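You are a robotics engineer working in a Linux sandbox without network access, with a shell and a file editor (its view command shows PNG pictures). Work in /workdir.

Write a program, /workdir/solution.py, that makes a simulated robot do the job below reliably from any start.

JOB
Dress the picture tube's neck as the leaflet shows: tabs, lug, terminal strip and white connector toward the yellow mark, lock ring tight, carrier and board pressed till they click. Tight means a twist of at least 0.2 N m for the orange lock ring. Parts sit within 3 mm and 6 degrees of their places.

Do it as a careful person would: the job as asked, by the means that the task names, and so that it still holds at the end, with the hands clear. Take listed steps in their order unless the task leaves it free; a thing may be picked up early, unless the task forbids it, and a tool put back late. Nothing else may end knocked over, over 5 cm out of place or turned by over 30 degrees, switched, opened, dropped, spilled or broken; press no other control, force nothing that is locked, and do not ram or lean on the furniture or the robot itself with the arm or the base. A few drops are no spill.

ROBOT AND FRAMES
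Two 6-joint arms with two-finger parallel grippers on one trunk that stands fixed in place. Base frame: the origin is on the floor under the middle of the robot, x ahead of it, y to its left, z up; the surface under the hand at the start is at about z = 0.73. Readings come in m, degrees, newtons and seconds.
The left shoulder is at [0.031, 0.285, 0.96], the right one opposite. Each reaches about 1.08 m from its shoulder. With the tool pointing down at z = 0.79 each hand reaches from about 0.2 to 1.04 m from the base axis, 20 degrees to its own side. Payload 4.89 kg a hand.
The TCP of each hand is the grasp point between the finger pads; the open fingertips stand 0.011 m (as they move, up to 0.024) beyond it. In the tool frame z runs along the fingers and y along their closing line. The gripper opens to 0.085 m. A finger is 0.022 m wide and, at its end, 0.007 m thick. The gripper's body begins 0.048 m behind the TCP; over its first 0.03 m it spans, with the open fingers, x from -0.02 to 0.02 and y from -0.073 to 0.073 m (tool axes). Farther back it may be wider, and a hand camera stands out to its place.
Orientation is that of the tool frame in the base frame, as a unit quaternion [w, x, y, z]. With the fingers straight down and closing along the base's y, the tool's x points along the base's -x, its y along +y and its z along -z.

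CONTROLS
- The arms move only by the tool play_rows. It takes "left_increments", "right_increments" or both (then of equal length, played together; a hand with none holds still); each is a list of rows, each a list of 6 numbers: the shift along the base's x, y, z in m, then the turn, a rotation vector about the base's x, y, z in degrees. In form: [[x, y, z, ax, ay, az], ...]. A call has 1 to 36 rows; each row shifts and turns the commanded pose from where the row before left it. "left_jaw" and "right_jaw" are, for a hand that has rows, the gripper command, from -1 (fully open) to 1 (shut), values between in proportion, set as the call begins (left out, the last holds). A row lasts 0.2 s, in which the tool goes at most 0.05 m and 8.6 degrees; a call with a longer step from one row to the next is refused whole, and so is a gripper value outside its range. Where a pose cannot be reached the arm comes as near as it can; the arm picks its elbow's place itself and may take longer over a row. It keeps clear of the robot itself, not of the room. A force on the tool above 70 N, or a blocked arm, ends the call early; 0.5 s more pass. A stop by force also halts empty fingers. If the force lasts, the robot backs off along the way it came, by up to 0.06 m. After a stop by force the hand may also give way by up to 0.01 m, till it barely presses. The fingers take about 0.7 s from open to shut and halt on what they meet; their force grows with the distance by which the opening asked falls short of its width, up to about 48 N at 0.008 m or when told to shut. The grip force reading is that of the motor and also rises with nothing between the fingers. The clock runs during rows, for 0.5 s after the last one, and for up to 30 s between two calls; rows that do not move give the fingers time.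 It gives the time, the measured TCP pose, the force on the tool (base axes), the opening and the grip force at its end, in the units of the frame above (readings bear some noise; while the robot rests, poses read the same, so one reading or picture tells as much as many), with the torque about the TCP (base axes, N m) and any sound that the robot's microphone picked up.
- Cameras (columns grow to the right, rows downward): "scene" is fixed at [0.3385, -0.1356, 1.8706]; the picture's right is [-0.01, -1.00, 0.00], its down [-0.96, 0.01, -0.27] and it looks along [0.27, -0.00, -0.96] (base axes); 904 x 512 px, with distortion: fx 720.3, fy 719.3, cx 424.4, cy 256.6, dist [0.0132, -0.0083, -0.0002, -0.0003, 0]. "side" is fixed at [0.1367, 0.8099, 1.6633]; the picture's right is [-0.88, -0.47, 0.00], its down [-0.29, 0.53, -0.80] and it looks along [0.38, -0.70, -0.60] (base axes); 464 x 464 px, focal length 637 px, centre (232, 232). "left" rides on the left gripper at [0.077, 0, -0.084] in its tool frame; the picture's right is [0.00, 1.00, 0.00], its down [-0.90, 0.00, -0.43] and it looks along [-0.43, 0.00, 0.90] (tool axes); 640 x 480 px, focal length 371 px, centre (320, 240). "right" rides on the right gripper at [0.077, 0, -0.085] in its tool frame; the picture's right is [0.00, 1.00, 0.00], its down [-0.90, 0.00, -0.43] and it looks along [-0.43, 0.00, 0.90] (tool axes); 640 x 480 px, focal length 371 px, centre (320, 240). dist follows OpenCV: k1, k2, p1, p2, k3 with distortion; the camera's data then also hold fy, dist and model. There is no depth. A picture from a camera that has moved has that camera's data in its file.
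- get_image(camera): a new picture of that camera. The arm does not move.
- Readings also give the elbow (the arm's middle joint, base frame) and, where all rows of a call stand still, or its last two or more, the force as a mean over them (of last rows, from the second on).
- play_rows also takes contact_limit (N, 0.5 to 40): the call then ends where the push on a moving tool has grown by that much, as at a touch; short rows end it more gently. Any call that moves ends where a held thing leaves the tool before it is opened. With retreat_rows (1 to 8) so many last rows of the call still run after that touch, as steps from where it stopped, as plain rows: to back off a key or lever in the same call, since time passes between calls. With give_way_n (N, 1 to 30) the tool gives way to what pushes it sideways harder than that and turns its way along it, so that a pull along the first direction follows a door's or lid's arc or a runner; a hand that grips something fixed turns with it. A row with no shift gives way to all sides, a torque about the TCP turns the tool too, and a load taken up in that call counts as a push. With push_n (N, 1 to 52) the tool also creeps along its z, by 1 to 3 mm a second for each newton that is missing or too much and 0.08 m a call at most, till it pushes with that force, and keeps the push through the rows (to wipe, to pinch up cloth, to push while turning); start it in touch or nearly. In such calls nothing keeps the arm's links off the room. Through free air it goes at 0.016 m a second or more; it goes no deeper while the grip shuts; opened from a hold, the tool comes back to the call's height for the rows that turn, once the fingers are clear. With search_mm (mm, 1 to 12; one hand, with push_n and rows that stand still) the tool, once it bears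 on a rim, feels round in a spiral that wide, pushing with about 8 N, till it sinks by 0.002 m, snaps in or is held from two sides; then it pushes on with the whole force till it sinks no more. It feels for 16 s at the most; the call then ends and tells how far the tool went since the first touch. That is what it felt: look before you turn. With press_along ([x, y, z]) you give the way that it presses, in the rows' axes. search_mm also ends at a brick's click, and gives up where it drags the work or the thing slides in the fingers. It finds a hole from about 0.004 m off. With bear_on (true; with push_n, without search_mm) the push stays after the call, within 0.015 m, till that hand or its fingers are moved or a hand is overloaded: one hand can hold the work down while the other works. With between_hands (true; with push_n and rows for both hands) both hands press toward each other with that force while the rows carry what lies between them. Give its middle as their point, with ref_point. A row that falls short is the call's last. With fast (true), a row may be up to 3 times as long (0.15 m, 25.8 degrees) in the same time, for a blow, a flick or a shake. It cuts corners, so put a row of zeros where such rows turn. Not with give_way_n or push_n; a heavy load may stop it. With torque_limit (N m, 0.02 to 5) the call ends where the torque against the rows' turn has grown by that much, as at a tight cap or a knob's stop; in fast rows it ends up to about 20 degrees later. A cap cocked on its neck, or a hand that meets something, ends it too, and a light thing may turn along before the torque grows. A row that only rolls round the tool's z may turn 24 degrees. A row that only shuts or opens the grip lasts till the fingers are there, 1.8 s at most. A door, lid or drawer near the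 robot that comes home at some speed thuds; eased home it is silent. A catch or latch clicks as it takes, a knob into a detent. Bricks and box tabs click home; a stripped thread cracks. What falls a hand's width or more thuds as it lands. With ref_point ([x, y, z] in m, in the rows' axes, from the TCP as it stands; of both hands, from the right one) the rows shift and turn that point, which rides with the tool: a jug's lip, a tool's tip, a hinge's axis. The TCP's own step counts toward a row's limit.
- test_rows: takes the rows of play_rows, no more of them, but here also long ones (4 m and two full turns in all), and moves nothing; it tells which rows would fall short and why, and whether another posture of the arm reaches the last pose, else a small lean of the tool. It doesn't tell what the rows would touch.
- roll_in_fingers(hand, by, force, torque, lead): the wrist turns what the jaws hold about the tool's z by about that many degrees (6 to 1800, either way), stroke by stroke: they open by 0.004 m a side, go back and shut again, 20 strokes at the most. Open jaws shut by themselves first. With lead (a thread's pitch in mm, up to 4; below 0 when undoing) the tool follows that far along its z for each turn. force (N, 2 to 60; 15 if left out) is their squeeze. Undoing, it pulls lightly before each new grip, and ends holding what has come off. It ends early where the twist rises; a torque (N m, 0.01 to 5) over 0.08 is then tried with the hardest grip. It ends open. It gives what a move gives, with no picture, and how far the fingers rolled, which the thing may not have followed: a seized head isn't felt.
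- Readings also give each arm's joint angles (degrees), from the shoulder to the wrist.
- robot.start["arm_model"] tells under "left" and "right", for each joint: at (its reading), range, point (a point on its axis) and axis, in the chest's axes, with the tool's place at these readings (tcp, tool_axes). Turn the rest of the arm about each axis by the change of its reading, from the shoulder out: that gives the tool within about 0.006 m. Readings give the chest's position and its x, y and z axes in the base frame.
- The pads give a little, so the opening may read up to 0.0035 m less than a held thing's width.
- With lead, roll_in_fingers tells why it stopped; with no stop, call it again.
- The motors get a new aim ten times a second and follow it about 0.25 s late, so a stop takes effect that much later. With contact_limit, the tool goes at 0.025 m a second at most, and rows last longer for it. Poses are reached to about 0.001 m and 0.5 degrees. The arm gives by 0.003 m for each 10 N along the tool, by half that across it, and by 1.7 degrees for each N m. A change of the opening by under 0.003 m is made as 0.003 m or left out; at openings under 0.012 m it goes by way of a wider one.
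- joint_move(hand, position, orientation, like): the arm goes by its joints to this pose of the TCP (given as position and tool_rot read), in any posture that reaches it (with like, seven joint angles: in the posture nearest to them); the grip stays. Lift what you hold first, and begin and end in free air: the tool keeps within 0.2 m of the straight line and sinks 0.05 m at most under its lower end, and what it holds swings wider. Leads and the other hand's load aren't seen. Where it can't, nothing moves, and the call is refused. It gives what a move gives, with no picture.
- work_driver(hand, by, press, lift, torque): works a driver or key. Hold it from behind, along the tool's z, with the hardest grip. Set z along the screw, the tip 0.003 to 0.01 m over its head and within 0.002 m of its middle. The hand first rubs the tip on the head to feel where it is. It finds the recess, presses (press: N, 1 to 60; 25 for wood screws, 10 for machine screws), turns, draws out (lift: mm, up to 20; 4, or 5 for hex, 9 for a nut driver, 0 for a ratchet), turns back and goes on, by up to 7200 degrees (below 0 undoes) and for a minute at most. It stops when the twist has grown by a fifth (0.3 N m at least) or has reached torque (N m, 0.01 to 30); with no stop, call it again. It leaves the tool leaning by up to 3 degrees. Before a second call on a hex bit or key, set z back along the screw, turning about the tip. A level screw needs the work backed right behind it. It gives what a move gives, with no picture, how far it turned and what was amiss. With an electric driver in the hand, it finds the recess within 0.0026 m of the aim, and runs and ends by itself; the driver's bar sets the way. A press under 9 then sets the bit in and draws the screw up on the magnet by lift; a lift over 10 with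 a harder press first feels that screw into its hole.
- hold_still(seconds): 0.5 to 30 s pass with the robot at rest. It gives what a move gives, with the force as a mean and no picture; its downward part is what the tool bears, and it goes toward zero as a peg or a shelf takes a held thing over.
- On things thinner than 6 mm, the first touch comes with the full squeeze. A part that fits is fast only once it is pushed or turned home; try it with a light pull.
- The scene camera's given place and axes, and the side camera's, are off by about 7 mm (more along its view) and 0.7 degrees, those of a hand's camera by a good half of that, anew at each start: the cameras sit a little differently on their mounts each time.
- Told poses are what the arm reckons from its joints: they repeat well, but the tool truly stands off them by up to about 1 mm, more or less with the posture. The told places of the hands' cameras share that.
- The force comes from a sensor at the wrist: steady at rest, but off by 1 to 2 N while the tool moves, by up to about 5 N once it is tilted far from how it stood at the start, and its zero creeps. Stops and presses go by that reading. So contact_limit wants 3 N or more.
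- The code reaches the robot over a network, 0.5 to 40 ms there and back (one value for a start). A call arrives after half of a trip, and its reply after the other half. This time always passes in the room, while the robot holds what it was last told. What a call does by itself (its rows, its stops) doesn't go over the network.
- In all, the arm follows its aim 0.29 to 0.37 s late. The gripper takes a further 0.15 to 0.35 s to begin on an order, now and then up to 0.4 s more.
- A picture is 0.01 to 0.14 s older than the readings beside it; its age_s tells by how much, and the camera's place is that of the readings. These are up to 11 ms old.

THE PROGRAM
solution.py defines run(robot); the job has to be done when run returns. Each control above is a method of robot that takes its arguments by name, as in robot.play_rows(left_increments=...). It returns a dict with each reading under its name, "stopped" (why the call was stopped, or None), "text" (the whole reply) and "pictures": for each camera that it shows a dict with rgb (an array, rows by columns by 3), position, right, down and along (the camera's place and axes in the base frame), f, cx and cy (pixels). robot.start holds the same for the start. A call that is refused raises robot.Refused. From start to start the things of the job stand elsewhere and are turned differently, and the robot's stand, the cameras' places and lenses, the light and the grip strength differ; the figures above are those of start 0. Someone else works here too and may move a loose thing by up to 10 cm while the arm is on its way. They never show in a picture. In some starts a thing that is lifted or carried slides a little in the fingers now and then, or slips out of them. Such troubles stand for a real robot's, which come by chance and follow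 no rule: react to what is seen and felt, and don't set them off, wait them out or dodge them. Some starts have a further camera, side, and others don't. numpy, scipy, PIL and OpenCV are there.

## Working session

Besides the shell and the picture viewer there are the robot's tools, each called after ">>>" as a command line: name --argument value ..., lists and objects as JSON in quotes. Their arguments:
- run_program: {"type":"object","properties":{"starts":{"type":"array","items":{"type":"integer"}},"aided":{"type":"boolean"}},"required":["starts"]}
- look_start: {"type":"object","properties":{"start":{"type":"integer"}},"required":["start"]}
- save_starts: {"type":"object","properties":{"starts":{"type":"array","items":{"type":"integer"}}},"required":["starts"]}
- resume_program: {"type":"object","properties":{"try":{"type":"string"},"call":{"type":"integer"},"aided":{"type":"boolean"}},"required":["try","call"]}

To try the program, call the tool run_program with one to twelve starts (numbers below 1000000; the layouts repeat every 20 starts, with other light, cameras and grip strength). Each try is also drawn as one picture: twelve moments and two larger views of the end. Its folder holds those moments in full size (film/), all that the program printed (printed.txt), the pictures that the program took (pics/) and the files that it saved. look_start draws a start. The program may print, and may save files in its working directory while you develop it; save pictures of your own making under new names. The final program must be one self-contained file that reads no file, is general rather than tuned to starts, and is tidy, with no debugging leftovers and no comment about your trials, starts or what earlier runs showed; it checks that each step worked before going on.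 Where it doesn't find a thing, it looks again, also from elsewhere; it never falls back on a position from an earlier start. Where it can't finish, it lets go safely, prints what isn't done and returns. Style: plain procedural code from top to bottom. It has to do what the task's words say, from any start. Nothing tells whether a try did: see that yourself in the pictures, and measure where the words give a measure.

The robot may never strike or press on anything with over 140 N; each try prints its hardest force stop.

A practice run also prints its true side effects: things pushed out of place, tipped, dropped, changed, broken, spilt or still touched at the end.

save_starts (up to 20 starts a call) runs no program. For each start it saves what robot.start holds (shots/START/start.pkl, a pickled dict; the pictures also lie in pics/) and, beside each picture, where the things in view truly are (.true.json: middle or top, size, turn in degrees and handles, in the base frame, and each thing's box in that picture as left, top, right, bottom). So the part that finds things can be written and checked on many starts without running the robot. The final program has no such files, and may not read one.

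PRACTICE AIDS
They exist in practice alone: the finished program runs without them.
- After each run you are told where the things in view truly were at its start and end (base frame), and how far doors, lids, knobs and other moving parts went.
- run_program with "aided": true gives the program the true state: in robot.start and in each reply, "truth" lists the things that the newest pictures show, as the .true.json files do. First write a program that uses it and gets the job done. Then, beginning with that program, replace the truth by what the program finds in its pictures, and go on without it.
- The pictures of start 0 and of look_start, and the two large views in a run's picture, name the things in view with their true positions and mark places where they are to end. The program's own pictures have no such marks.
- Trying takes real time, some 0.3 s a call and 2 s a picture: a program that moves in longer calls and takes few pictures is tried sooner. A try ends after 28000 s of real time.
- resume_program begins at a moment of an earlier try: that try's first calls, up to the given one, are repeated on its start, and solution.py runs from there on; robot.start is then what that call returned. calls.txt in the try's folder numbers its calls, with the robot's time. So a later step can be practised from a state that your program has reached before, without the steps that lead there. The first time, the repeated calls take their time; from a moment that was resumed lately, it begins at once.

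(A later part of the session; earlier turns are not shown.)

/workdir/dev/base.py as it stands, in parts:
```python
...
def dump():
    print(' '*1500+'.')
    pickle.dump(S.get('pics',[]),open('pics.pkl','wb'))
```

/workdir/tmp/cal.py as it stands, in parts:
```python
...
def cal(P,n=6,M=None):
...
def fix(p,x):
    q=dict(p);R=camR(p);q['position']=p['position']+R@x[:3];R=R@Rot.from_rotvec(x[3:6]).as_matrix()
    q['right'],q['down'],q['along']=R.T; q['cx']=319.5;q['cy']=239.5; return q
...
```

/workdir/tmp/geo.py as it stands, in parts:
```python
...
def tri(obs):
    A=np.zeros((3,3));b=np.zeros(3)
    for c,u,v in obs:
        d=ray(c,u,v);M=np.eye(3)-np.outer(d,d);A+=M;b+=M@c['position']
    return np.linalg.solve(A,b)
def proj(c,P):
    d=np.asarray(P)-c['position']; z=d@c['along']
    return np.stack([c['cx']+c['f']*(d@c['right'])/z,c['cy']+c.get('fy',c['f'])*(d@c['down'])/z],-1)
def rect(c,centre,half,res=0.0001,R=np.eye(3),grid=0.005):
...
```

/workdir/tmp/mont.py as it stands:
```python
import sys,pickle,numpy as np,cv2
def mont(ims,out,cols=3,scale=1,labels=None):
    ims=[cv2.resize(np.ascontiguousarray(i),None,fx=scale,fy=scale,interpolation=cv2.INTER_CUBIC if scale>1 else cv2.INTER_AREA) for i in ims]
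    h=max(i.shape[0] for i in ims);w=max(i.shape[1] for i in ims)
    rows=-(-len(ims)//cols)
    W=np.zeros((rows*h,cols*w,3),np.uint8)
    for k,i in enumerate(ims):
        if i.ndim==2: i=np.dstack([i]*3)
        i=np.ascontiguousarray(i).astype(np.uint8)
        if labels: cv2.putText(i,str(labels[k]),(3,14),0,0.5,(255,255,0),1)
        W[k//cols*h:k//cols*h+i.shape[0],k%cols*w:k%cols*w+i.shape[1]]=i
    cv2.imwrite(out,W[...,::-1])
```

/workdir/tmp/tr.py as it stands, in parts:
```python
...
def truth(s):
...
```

```bash
cd /workdir && cat > /tmp/v.py <<'E'
import sys; sys.path.insert(0,'tmp')
from tr import truth
import numpy as np,pickle,os
for s in range(20):
    t=truth(s); ax=np.array(t['orange lock ring']['centre'][:2])+[.081,.248]
    f=lambda n:(np.array(t[n]['centre'][:2])-ax).round(3).tolist()+[t[n]['yaw']] if n in t else None
    if os.path.exists(f'runs/014_start{s}/pics.pkl'):
        P=pickle.load(open(f'runs/014_start{s}/pics.pkl','rb'))
        t['L']=[x for p in P for x in p['truth'] if 'leaf' in x['name']][0]
    print(s,ax.round(3),'leaf',f('L'),'coil',f('black degaussing coil'),t['black degaussing coil']['tilt'],'yoke',f('copper deflection yoke'),'board',f('green neck board'))
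print(truth(0).keys())
E
python /tmp/v.py; python - <<'E'
import sys; sys.path.insert(0,'/workdir/tmp')
from mont import mont
import pickle
mont([pickle.load(open(f'/workdir/shots/{s}/start.pkl','rb'))['pictures'][c]['rgb'] for s in (11,15,8) for c in ('right','left')],'/workdir/tmp/a.png',2,1,[11,11,15,15,8,8])
E
```

```text
0 [ 0.68  -0.145] leaf None coil [0.15, -0.284, -110.0] 7 yoke [0.08, 0.15, -20.0] board [-0.115, 0.303, -90.0]
1 [ 0.63  -0.195] leaf [0.214, 0.045, -90.0] coil [0.105, -0.255, -90.0] 0 yoke [0.08, 0.15, -20.0] board [-0.077, 0.312, 82.0]
2 [ 0.68  -0.145] leaf [0.214, 0.045, -90.0] coil [0.166, -0.333, -60.0] 5 yoke [0.08, 0.15, -20.0] board [-0.032, 0.314, 86.0]
3 [ 0.68  -0.145] leaf [0.214, 0.045, -90.0] coil [0.145, -0.295, 162.0] 6 yoke [0.08, 0.15, -20.0] board [-0.095, 0.114, 146.0]
4 [ 0.63  -0.145] leaf [0.217, 0.047, -90.0] coil [0.167, -0.332, -72.0] 5 yoke [0.08, 0.15, -20.0] board [0.107, 0.311, 33.0]
5 [ 0.68  -0.145] leaf [0.214, 0.045, -90.0] coil [0.179, -0.3, 11.0] 5 yoke [0.08, 0.15, -20.0] board [0.085, 0.245, -70.0]
6 [ 0.68  -0.145] leaf None coil [0.159, -0.254, -91.0] 7 yoke [0.08, 0.15, -20.0] board [0.057, 0.309, -91.0]
7 [ 0.63  -0.245] leaf [0.214, 0.045, -90.0] coil [0.163, -0.344, -156.0] 0 yoke [0.08, 0.15, -20.0] board [0.153, 0.305, -175.0]
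8 [ 0.63  -0.195] leaf [0.212, 0.043, -91.0] coil [0.177, -0.253, 7.0] 6 yoke [-0.125, -0.018, -7.0] board [0.097, 0.306, -37.0]
9 [ 0.68  -0.145] leaf [0.214, 0.045, -90.0] coil [0.174, -0.285, -153.0] 7 yoke [0.08, 0.15, -20.0] board [-0.115, 0.1, -69.0]
10 [ 0.63  -0.245] leaf None coil [0.148, -0.344, -13.0] 0 yoke [0.08, 0.15, -20.0] board [0.055, 0.306, -80.0]
11 [ 0.63  -0.195] leaf [0.19, 0.016, -90.0] coil [0.176, -0.304, 1.0] 5 yoke [-0.13, 0.067, -75.0] board [0.121, 0.285, 122.0]
12 [ 0.68  -0.145] leaf None coil [0.174, -0.269, 136.0] 6 yoke [0.08, 0.15, -20.0] board [0.198, 0.309, 62.0]
13 [ 0.68  -0.145] leaf None coil [0.157, -0.286, 119.0] 6 yoke [0.08, 0.15, -20.0] board [0.068, 0.229, -149.0]
14 [ 0.68  -0.145] leaf [0.214, 0.045, -90.0] coil [0.17, -0.322, -160.0] 7 yoke [0.08, 0.15, -20.0] board [-0.087, 0.311, -168.0]
15 [ 0.68  -0.145] leaf [0.185, 0.035, -90.0] coil [0.157, -0.286, 147.0] 6 yoke [-0.116, 0.079, -7.0] board [0.087, 0.309, 153.0]
16 [ 0.68  -0.145] leaf None coil [0.16, -0.311, 24.0] 7 yoke [0.08, 0.15, -20.0] board [0.115, 0.313, 52.0]
17 [ 0.68  -0.145] leaf None coil [0.105, -0.255, -90.0] 0 yoke [0.08, 0.15, -20.0] board [0.128, 0.306, -128.0]
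18 [ 0.68  -0.145] leaf [0.214, 0.045, -90.0] coil [0.144, -0.297, -50.0] 6 yoke [0.08, 0.15, -20.0] board [-0.031, 0.306, -177.0]
19 [ 0.63  -0.145] leaf None coil [0.138, -0.337, 136.0] 6 yoke [0.08, 0.15, -20.0] board [-0.081, 0.313, 162.0]
dict_keys(['black degaussing coil', 'copper deflection yoke', 'steel clamp band', 'red magnet ring', 'white spacer ring L', 'green magnet ring', 'white spacer ring R', 'blue magnet ring', 'black ring carrier', 'orange lock ring', 'green neck board'])
```

View /workdir/tmp/a.png

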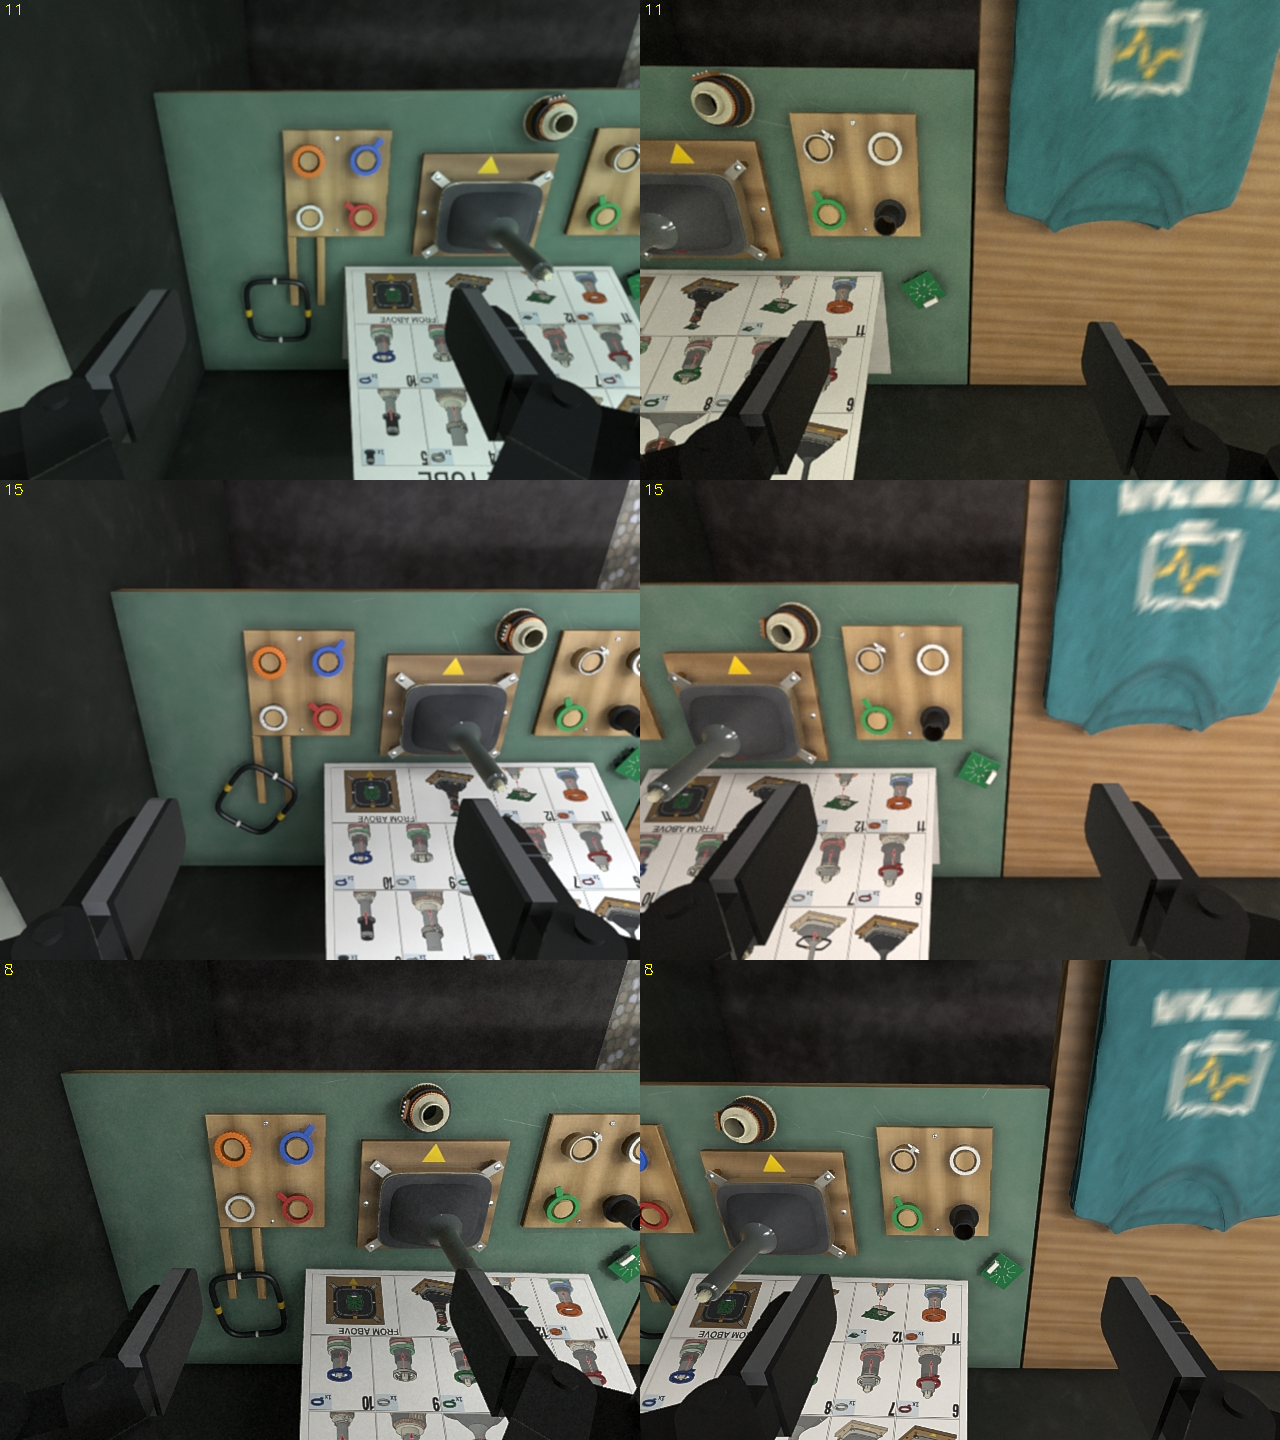

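```bash
cd /workdir && cat > /tmp/v.py <<'E'
import pickle,sys
sys.path.insert(0,'/workdir/tmp')
from mont import mont
P=pickle.load(open('/workdir/runs/014_start2/pics.pkl','rb'))
Q=[p for k in ('above','over','end') for p in P if p['tag'].endswith(k) and not p['tag'].startswith(('coil','blue','green'))]
Q=[p for i,p in enumerate(Q) if not(p['tag'].startswith('spacer') and Q[i-1]['tag']==p['tag'])]
mont([p['rgb'][60:380,190:450] for p in Q],'/workdir/tmp/a.png',7,1,[p['tag'] for p in Q])
E
python /tmp/v.py; grep -h SLID runs/014*/printed.txt | cut -c1-70
```

```text
SLID carrier lifted [-0.2  0.1 -0.2  9.   0. ] t 103.5 106.9 [0.6296 0
SLID carrier over [ 0.8 -0.2  0.3  9.   0. ] t 103.5 109.9 [ 0.6286 -0
SLID board over [-1.6  0.7  0.6 -0.2  0. ] t 298.9 308.4 [ 0.627  -0.1
SLID band lifted [ -0.2   0.6  -0.5 -11.    1. ] t 73.7 77.0 [0.5986 0
SLID band over [ -0.3   0.3  -0.2 -10.8   1. ] t 73.7 79.8 [ 0.6794 -0
SLID lock over [-0.1  0.3  0.7 13.   0. ] t 276.0 284.1 [ 0.6805 -0.14
SLID board lifted [  2.2   0.3 232.5   0.    0. ] t 306.1 308.9 [0.593
SLID board over [ 83.6 306.2 205.5 -77.9   0. ] t 306.1 312.8 [ 0.6798
SLID green mag lifted [ 0.9  0.   0.7 -9.   0. ] t 189.3 192.7 [0.6775
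SLID green mag over [ 0.7  0.1  1.  -8.2  0. ] t 189.3 195.2 [ 0.6761 
SLID blue over [  0.1  -0.3   1.7 -10.9   0. ] t 247.5 253.7 [ 0.6788 
SLID lock over [-0.4 -0.4  1.1 12.   0. ] t 272.9 281.1 [ 0.6803 -0.14
SLID board over [ 1.  -1.2  2.3  1.   0. ] t 301.5 308.9 [ 0.681  -0.1
SLID green mag over [-0.4  0.4  1.1 -6.   0. ] t 193.3 199.4 [ 0.6775 
SLID yoke lifted [ -2.7   6.3 207.    8.    0. ] t 41.1 44.2 [0.7592 0
SLID yoke over [-73.6 157.1 204.4  77.7   0. ] t 41.1 47.9 [ 0.6799 -0
SLID band over [  0.6   0.4   0.2 -10.    0. ] t 57.0 63.3 [ 0.6797 -0
SLID green mag over [ -0.3   0.1   0.1 -10.8   0. ] t 186.7 192.7 [ 0.
SLID blue lifted [ 0.4  0.1  0.4 -5.   0. ] t 239.3 242.8 [ 0.5979 -0.
SLID blue over [-0.1 -0.2  0.4 -5.9  0. ] t 239.3 245.7 [ 0.679  -0.14
SLID board over [-106.7   51.8  205.9   91.8    0. ] t 291.6 299.6 [ 0
SLID yoke lifted [ 0.2 -0.4  0.9  5.   1. ] t 41.9 45.1 [0.7593 0.0047
SLID yoke over [0.2 0.3 0.8 4.8 1. ] t 41.9 48.6 [ 0.6797 -0.1452  0.9
SLID yoke lifted [0.  0.1 1.6 5.  1. ] t 41.2 44.4 [ 0.7094 -0.0945  0
SLID yoke over [0.  0.3 0.9 5.3 0. ] t 41.2 48.0 [ 0.6298 -0.2443  0.9
```

View /workdir/tmp/a.png

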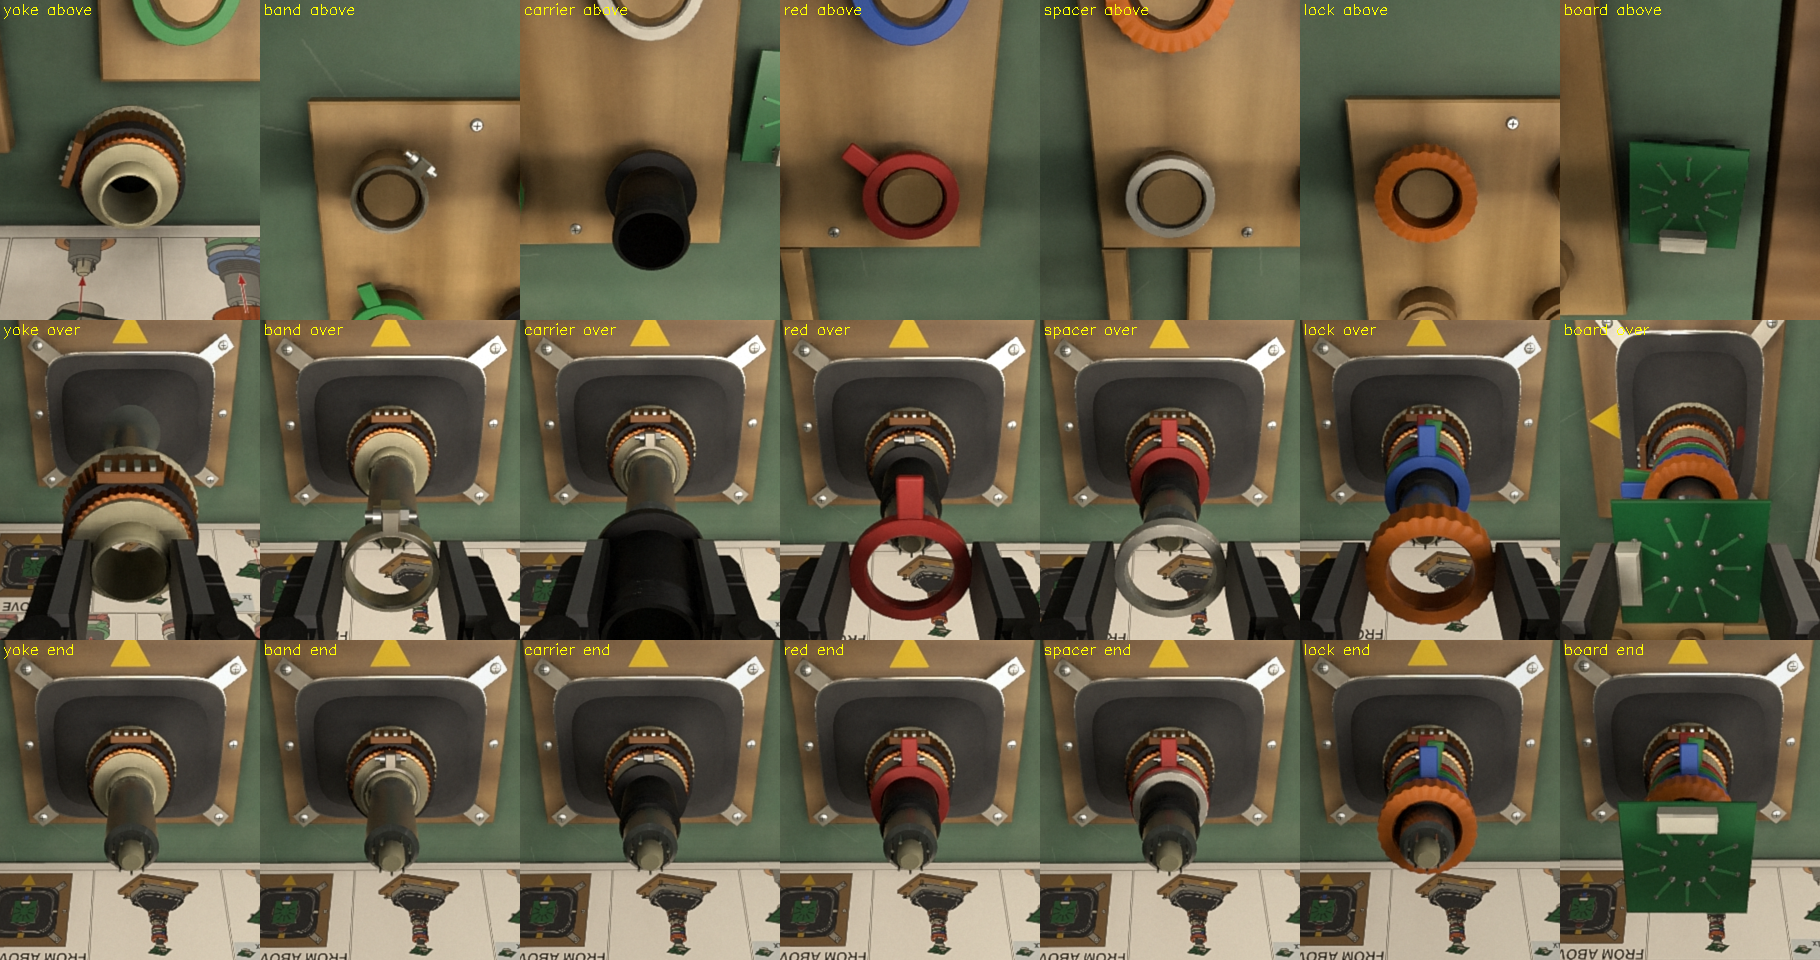

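```bash
cd /workdir && cat > tmp/prep.py <<'E'
import pickle,sys,numpy as np,glob
sys.path.insert(0,'/workdir/tmp')
from cal import *
import os
os.makedirs('/workdir/data',exist_ok=True)
for s in (1,2,3,4,5,7,8,9,11,14,15,18):
    P=pickle.load(open(f'/workdir/runs/014_start{s}/pics.pkl','rb'))
    x,r,M=cal([p for p in P if p['tag']=='cal'])
    print(s,(x[:3]*1000).round(2),np.degrees(x[3:]).round(2),np.median(np.abs(r)).round(2),len(r))
    pickle.dump([fix(p,x) for p in P],open(f'/workdir/data/{s}.pkl','wb'))
E
time python tmp/prep.py; df -h /workdir | tail -1
```

```text
1 [  2.74   3.19 -15.39] [ 0.17  0.   -0.47] 0.2 2254
2 [1.06 2.76 3.89] [ 0.07 -0.03  0.06] 0.17 2153
3 [ 2.39  1.71 -4.93] [-0.38  0.13 -0.02] 0.18 1444
4 [-0.95  1.32 -4.22] [ 0.24  0.12 -0.26] 0.19 1869
5 [ 1.41  5.63 -4.66] [ 0.51 -0.11 -0.11] 0.22 2227
7 [ 1.39 -0.45 -2.06] [ 0.04 -0.19 -0.32] 0.18 1141
8 [-0.08 -0.98 -5.67] [ 0.02 -0.3  -0.03] 0.25 1427
9 [ 0.04  0.94 -3.07] [-0.35  0.17 -0.21] 0.29 1640
11 [4.14 7.22 0.46] [-0.13 -0.45  0.34] 0.25 2400
14 [-1.98  5.06  8.52] [-0.25 -0.41  0.18] 0.18 2413
15 [ 0.94 -2.97  4.33] [-0.53  0.15  0.01] 0.18 2676
18 [ 2.87 -2.4   0.52] [ 0.18 -0.14  0.14] 0.18 2239
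/dev/vda        252G  3.8G   78G   5% /
real	0m7.496s
user	0m10.238s
sys	0m1.449s
```

```bash
cd /workdir && cat > /tmp/v.py <<'E'
import pickle,sys,numpy as np,cv2
sys.path.insert(0,'/workdir/tmp')
from geo import *
from tr import truth
from mont import mont
ims=[]
for s in (1,2,3,4,5,7,8,9,11,14,15,18):
    P=pickle.load(open(f'/workdir/data/{s}.pkl','rb'))
    ims.append(P[1]['rgb'])
    ax=np.array(truth(s)['orange lock ring']['centre'][:2])+[.081,.248]
    if s in (2,8):
      for p in P[:10]+P[13:17]:
        o=[]
        for q in ([-.11,-.05,.73],[-.065,0,.742],[-.06,.03,.742],[.139,-.02,.736]):
            u,v=proj(p,np.array(q)+[*ax,0]).round().astype(int)
            o.append(p['rgb'][v-1:v+2,u-1:u+2].reshape(-1,3).mean(0).astype(int) if 2<u<637 and 2<v<477 else None)
        print(s,p['tag'],*o,p['rgb'].reshape(-1,3).mean(0).astype(int))
mont(ims,'tmp/a.png',4,.75,(1,2,3,4,5,7,8,9,11,14,15,18))
E
python /tmp/v.py
```

```text
2 cal [104 123  97] [239 205  70] [158 129  93] [57 55 50] [69 69 55]
2 cal [78 94 73] [213 174  43] [139 111  80] [197 184 164] [89 86 67]
2 cal [71 88 67] [186 150  19] [111  86  56] [46 44 39] [88 86 68]
2 cal [79 96 75] [214 174  51] [147 121  92] [206 193 172] [98 94 76]
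2 cal None None None [53 53 45] [112 106  88]
2 cal [70 85 65] [197 159  30] [128 101  71] [188 176 155] [80 78 63]
2 cal [ 98 117  92] [242 199  55] [167 137 104] [197 184 164] [109 105  83]
2 cal [74 91 70] [196 157  30] [120  95  67] [201 188 167] [91 86 69]
2 tube [78 94 73] [224 183  47] [148 119  88] [207 193 172] [109 102  81]
2 coil above None None None None [59 63 49]
2 yoke lifted None None None None [109 103  85]
2 yoke over [78 94 73] [219 178  47] [145 117  86] [99 91 67] [97 90 70]
2 yoke down None [220 179  43] [149 119  89] [28 25 19] [84 79 60]
2 yoke end [77 93 72] [220 180  46] [143 115  85] [203 189 168] [110 102  81]
8 cal [46 60 51] [215 186  55] [137 117  92] [34 35 33] [61 65 57]
8 cal [32 44 37] [203 174  36] [126 105  81] [189 188 183] [85 87 76]
8 cal [122 120  98] [192 163  19] [111  90  65] [151 151 146] [85 89 78]
8 cal [36 48 39] [226 196  63] [149 132 111] [205 204 200] [105 107  97]
8 cal None None None [61 59 43] [104 106  97]
8 cal [33 43 34] [201 173  32] [115  94  72] [175 171 164] [84 87 79]
8 cal [39 51 44] [213 183  50] [136 118  95] [179 179 174] [93 96 84]
8 cal [26 36 27] [190 164  29] [114  95  72] [190 189 183] [85 87 77]
8 tube [23 33 25] [189 162  35] [116  98  76] [179 179 173] [92 92 80]
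8 coil above None None None None [59 67 58]
8 yoke lifted [75 98 83] [196 169  43] [120 100  78] [169 169 164] [71 73 66]
8 yoke over [71 93 79] [200 171  39] [121 104  81] [98 94 72] [90 90 77]
8 yoke down None [210 181  42] [129 110  85] [13 12 12] [82 83 70]
8 yoke end [70 93 79] [204 173  40] [123 104  82] [189 189 184] [101 101  88]
```

View /workdir/tmp/a.png

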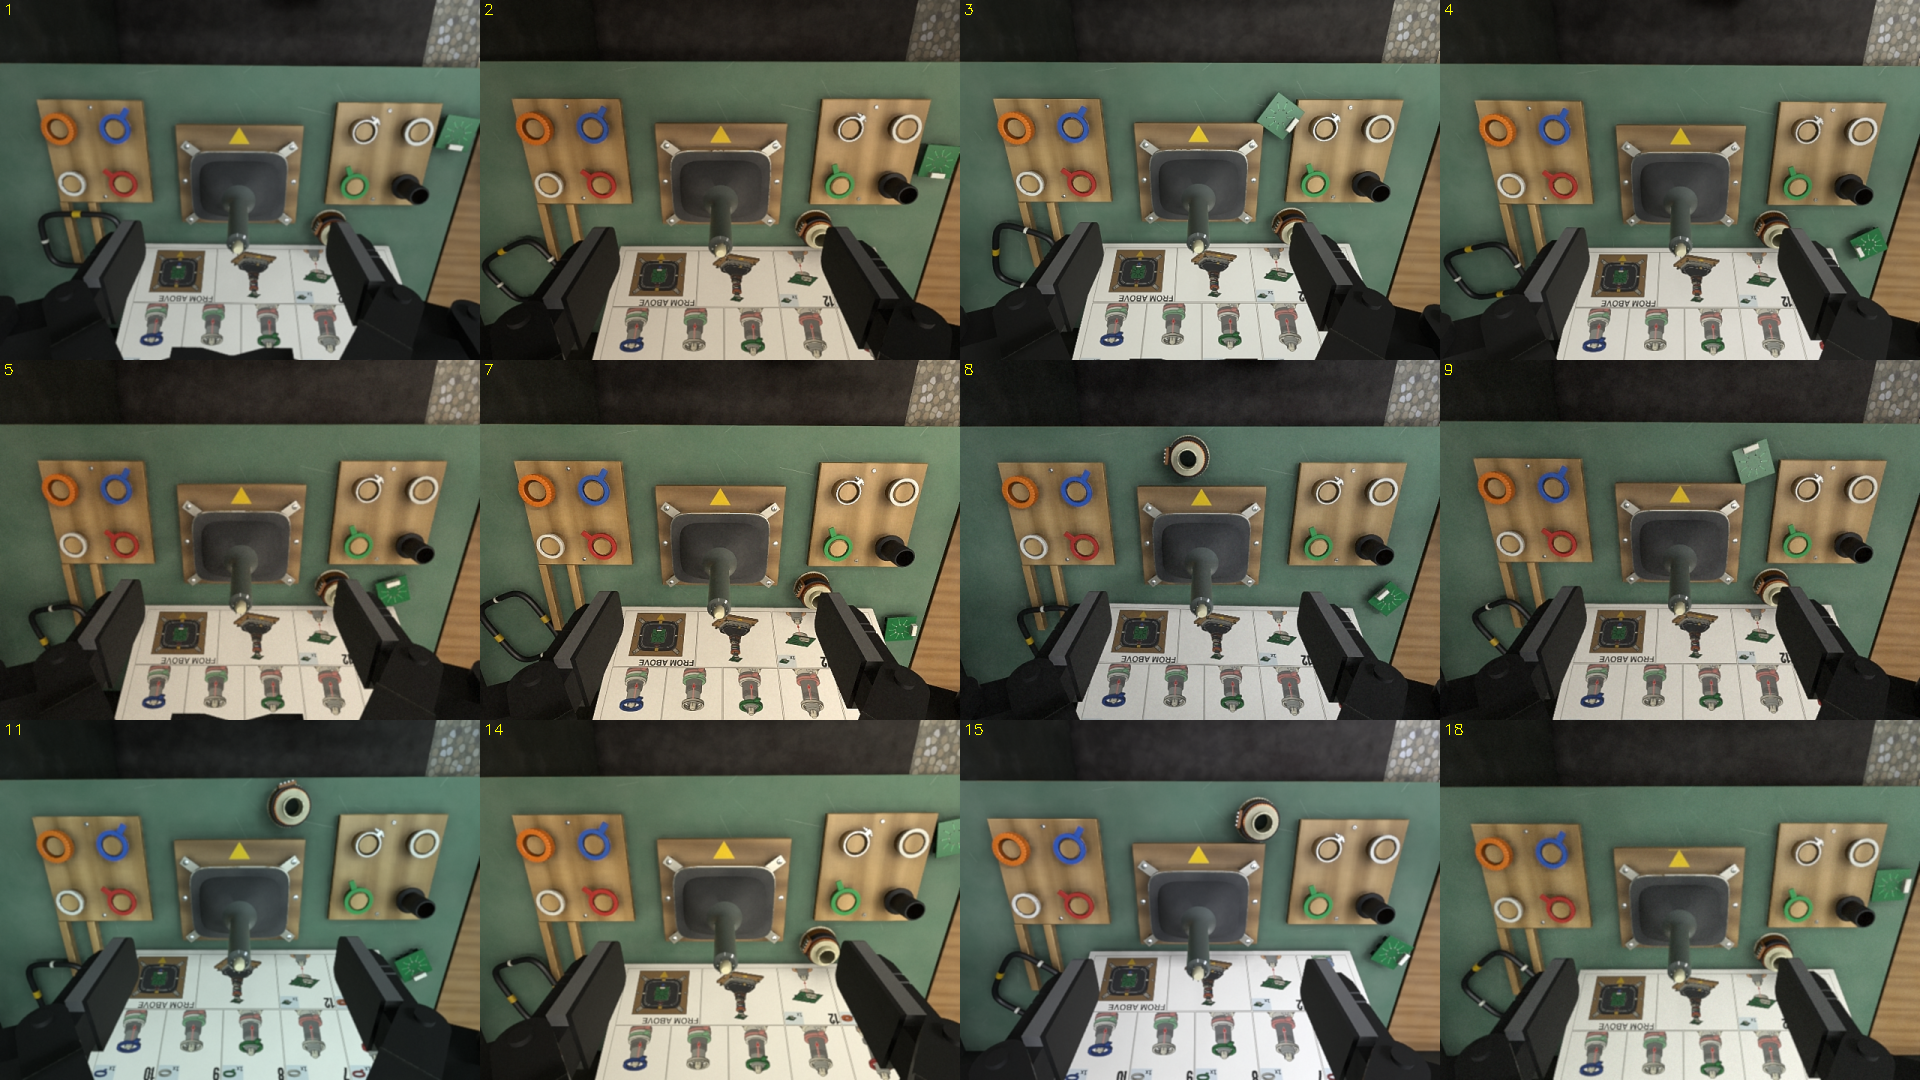

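```bash
cd /workdir && cat > /tmp/v.py <<'E'
import pickle,sys,numpy as np,cv2
sys.path.insert(0,'/workdir/tmp')
from geo import *
from mont import mont
P=pickle.load(open(f'/workdir/data/7.pkl','rb'))
D={p['tag']:p for p in P}
ims=[];L=[]
for t,n in [('yoke above','yoke'),('yoke turned','yoke'),('yoke gripped','yoke'),('band turned','band'),('band gripped','band'),('band down','band'),('board gripped','board'),('carrier end','carrier')]:
    if t not in D: D[t]={p['tag']:p for p in pickle.load(open(f'/workdir/data/4.pkl','rb'))+pickle.load(open(f'/workdir/data/3.pkl','rb'))}[t]
    p=D[t]; c=[x for x in p['truth'] if n in x['name']][0]['centre']
    u,v=proj(p,c).astype(int); ims.append(p['rgb'][v-90:v+90,u-90:u+90]);L.append(t)
mont(ims,'tmp/a.png',4,2.7,L)
E
python /tmp/v.py
```

```text
(no output)
```

View /workdir/tmp/a.png

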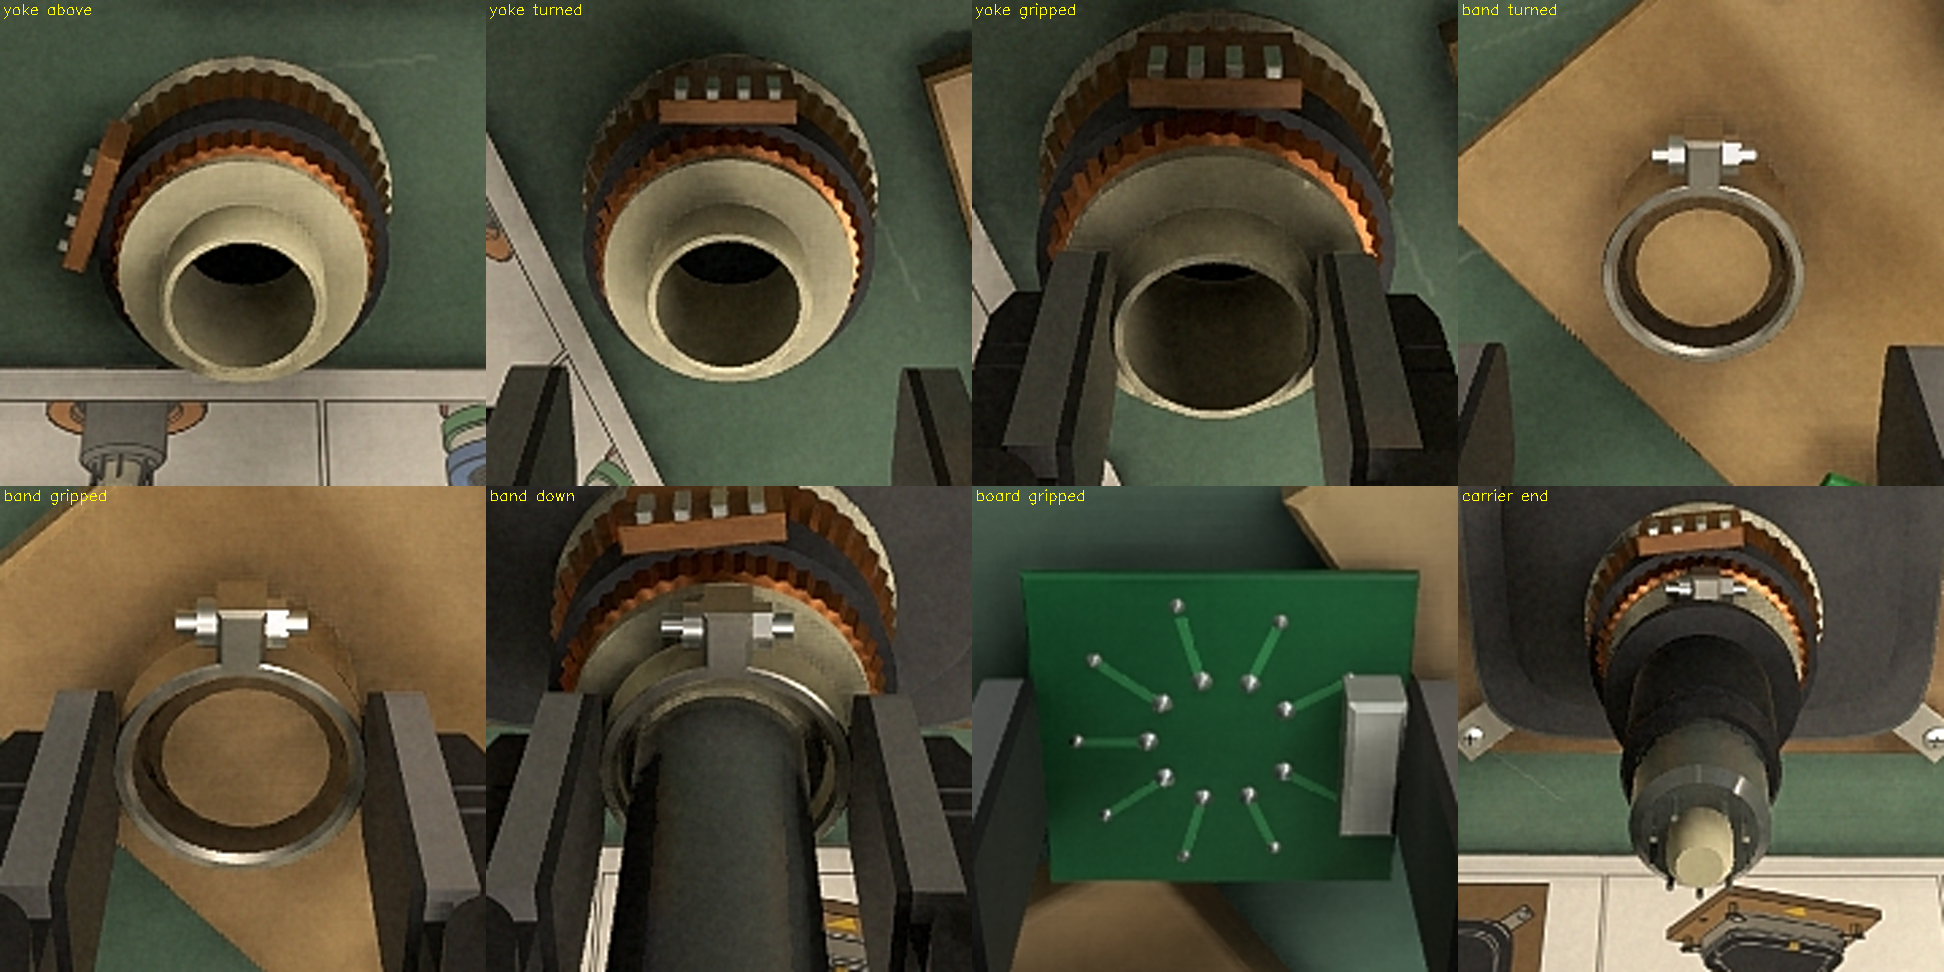

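```bash
cd /workdir && cat > /tmp/v.py <<'E'
import pickle,sys,numpy as np,cv2
sys.path.insert(0,'/workdir/tmp')
from geo import *
from mont import mont
P=pickle.load(open(f'/workdir/data/7.pkl','rb'))
ims=[P[8]['rgb'][:330,150:490],P[3]['rgb'][:330,150:490],P[6]['rgb'][80:410,60:400],P[7]['rgb'][:330,280:620]]
mont(ims,'tmp/a.png',2,2.7)
E
python /tmp/v.py
```

```text
(no output)
```

View /workdir/tmp/a.png

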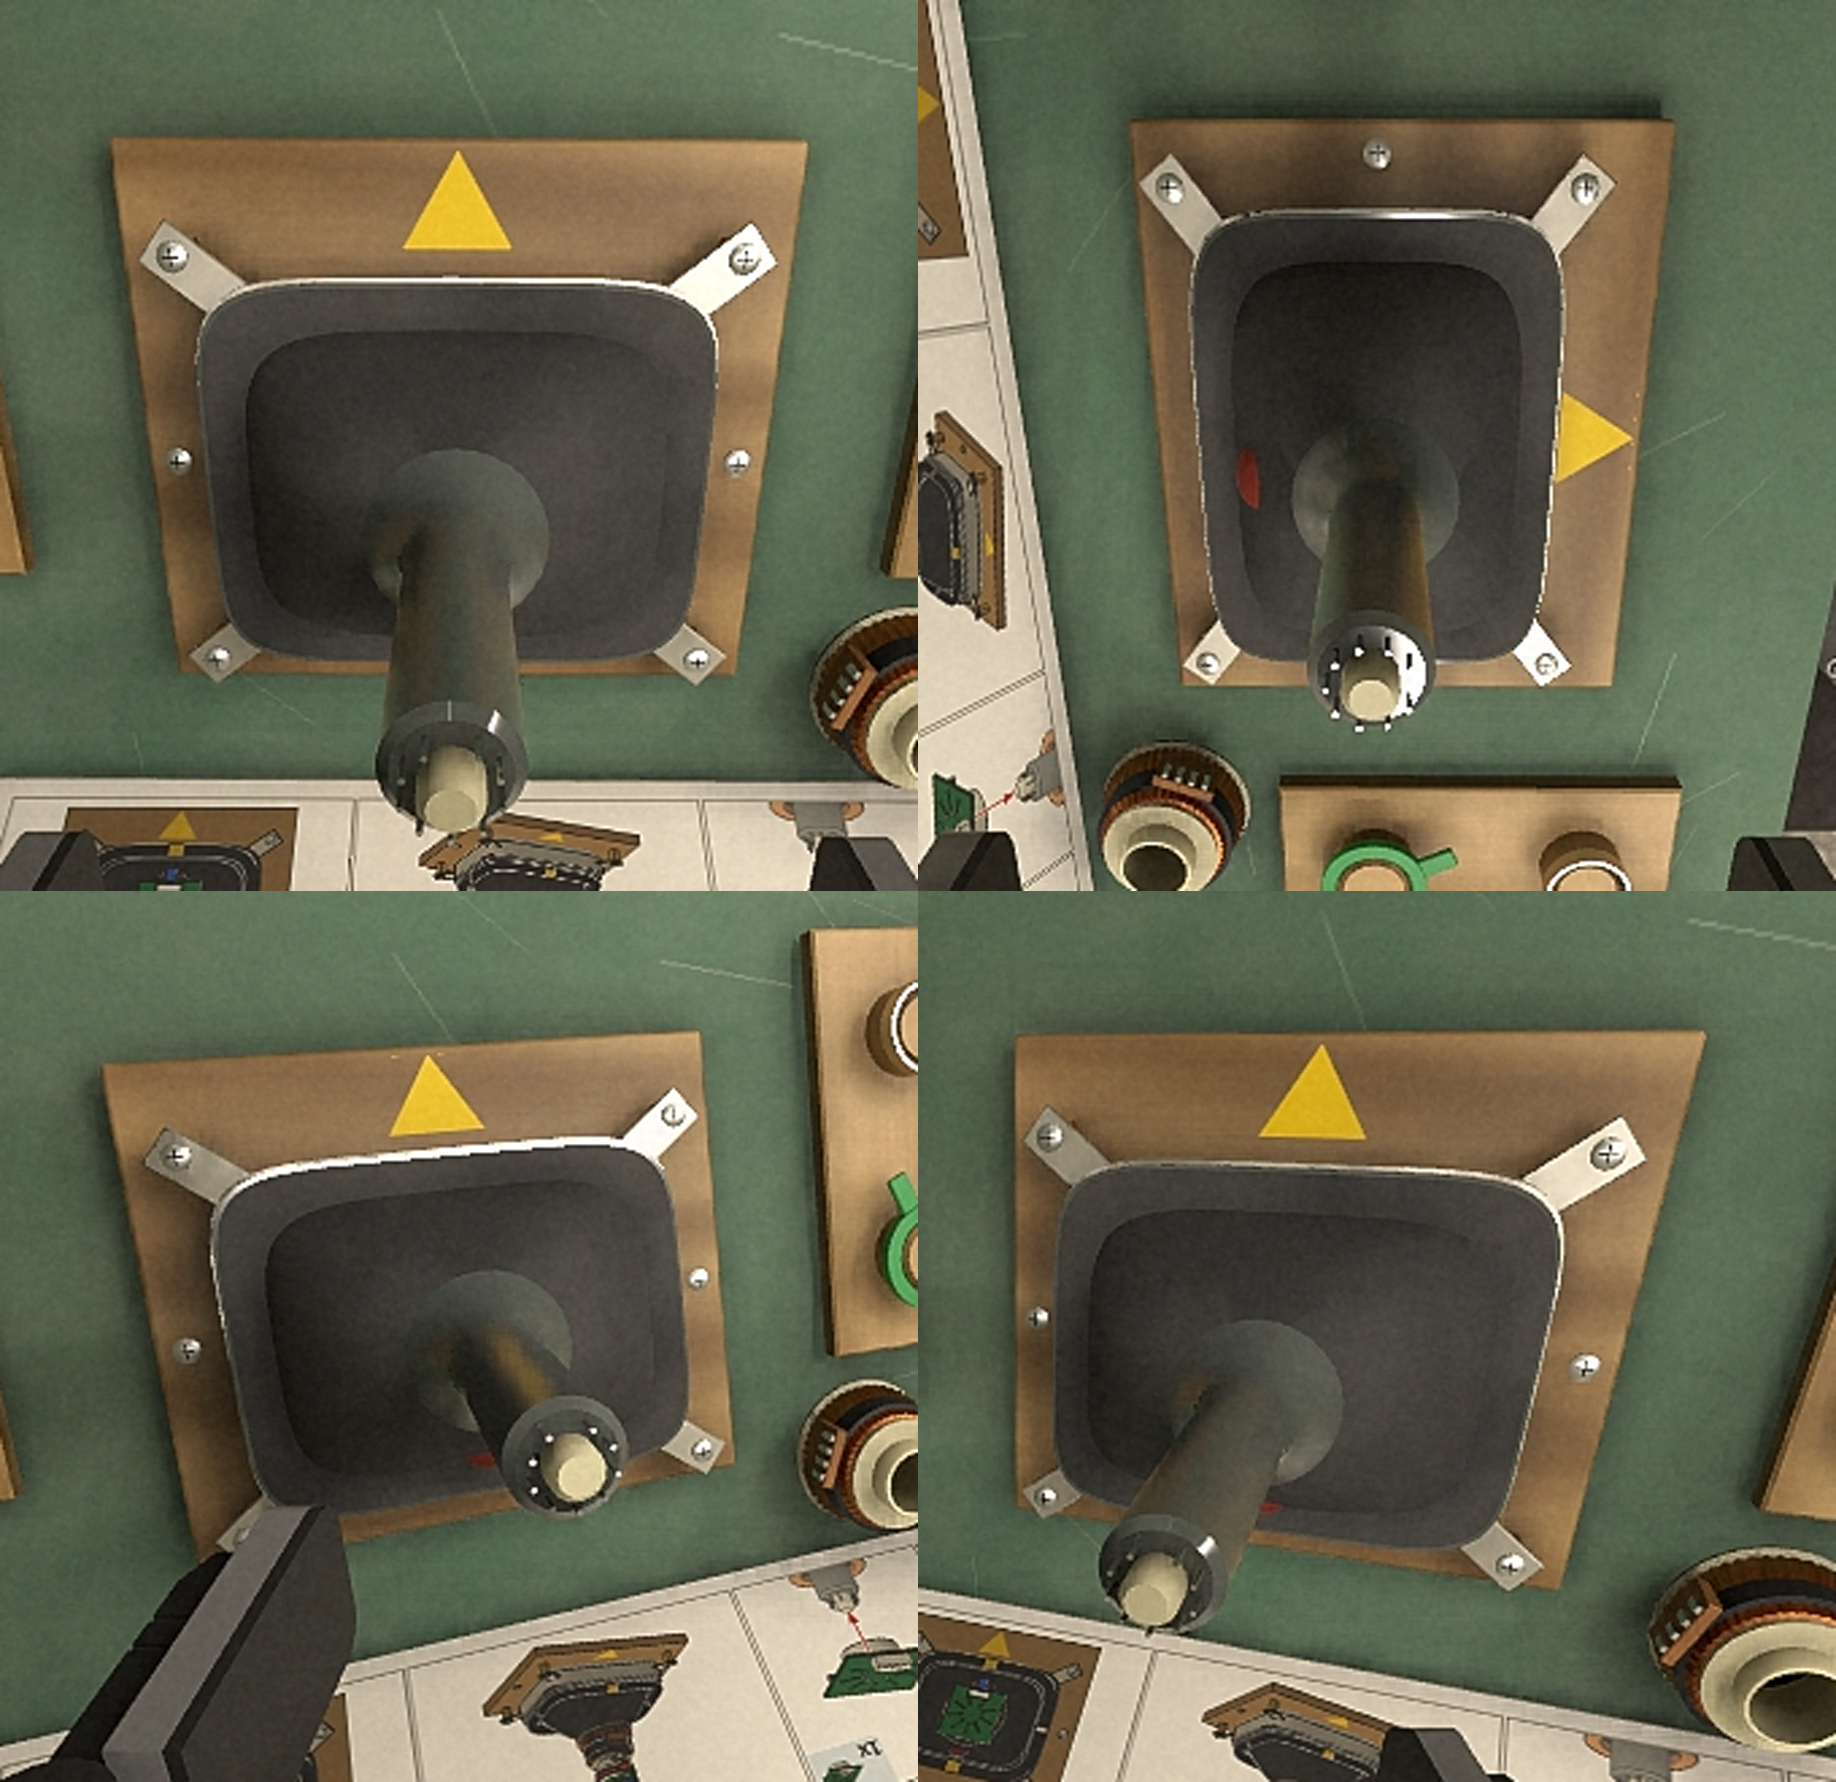

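```bash
mkdir -p /workdir/src && cd /workdir && cat > /tmp/v.py <<'E'
import pickle,sys,numpy as np,cv2
sys.path.insert(0,'/workdir/tmp')
from geo import *
from mont import mont
P=pickle.load(open(f'/workdir/data/7.pkl','rb'))
def a(u,v): return (P[8],(u+.5)/2.7-.5+150,(v+.5)/2.7-.5)
def b(u,v): return (P[7],(u-918+.5)/2.7-.5+280,(v-891+.5)/2.7-.5)
def c(u,v): return (P[6],(u+.5)/2.7-.5+60,(v-891+.5)/2.7-.5+80)
for x,y,z in [((111,139),(1016,1037),(103,1066)),((807,143),(1705,1031),(699,1032)),((738,674),(1560,1587),(729,1466)),((458,151),(1322,1044),(428,1055)),((402,249),(1259,1136),(389,1136)),((512,250),(1366,1139),(485,1127)),((172,257),(1048,1137),(176,1155)),((745,259),(1608,1153),(673,1114)),((697,660),(1509,1564),(702,1448)),((450,803),(1150,1600),(581,1474))]:
    print(((tri([a(*x),b(*y),c(*z)])-[.63,-.245,.73])*1000).round(1))
D={p['tag']:p for p in P}
def f(t,n,k):
    p=D[t]; c=[x for x in p['truth'] if n in x['name']][0]['centre']
    u0,v0=proj(p,c).astype(int)-90
    return lambda u,v:(p,(u-k%4*486+.5)/2.7-.5+u0,(v-k//4*486+.5)/2.7-.5+v0)
A,B=f('yoke above','yoke',0),f('yoke turned','yoke',1)
from scipy.spatial.transform import Rotation as Rot
R=Rot.from_euler('z',-110,degrees=True).as_matrix()
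for x,y in [((62,266),(660,100)),((113,119),(798,101)),((131,125),(797,124)),((82,272),(659,122)),((245,306),(728,305))]:
    print((R.T@(tri([A(*x),B(*y)])-[.71,-.095,.73])*1000).round(1))
ims=[rect(D[t],[.71,-.095,z],.034,.00015,Rot.from_euler('z',-110,degrees=True).as_matrix()) for t in ('yoke above','yoke turned') for z in (.732,.745,.759,.7645)]
mont(ims,'tmp/a.png',4,1)
E
python /tmp/v.py
```

```text
[-85.3 -90.6  13.5]
[-85.4  91.1  11. ]
[75.8 94.   0.6]
[-83.   -0.3  13.6]
[-59.  -15.4  11.8]
[-59.2  14.5  13.7]
[-58.5 -73.4  31.9]
[-58.3  73.6  29.1]
[56.  72.9 31.1]
[ 1.000e-01 -0.000e+00  1.895e+02]
[29.6 10.9 30.4]
[ 27.8 -12.7  20.6]
[ 24.3 -12.8  21.5]
[25.9 11.2 30. ]
[-0.1  0.2 43.8]
```

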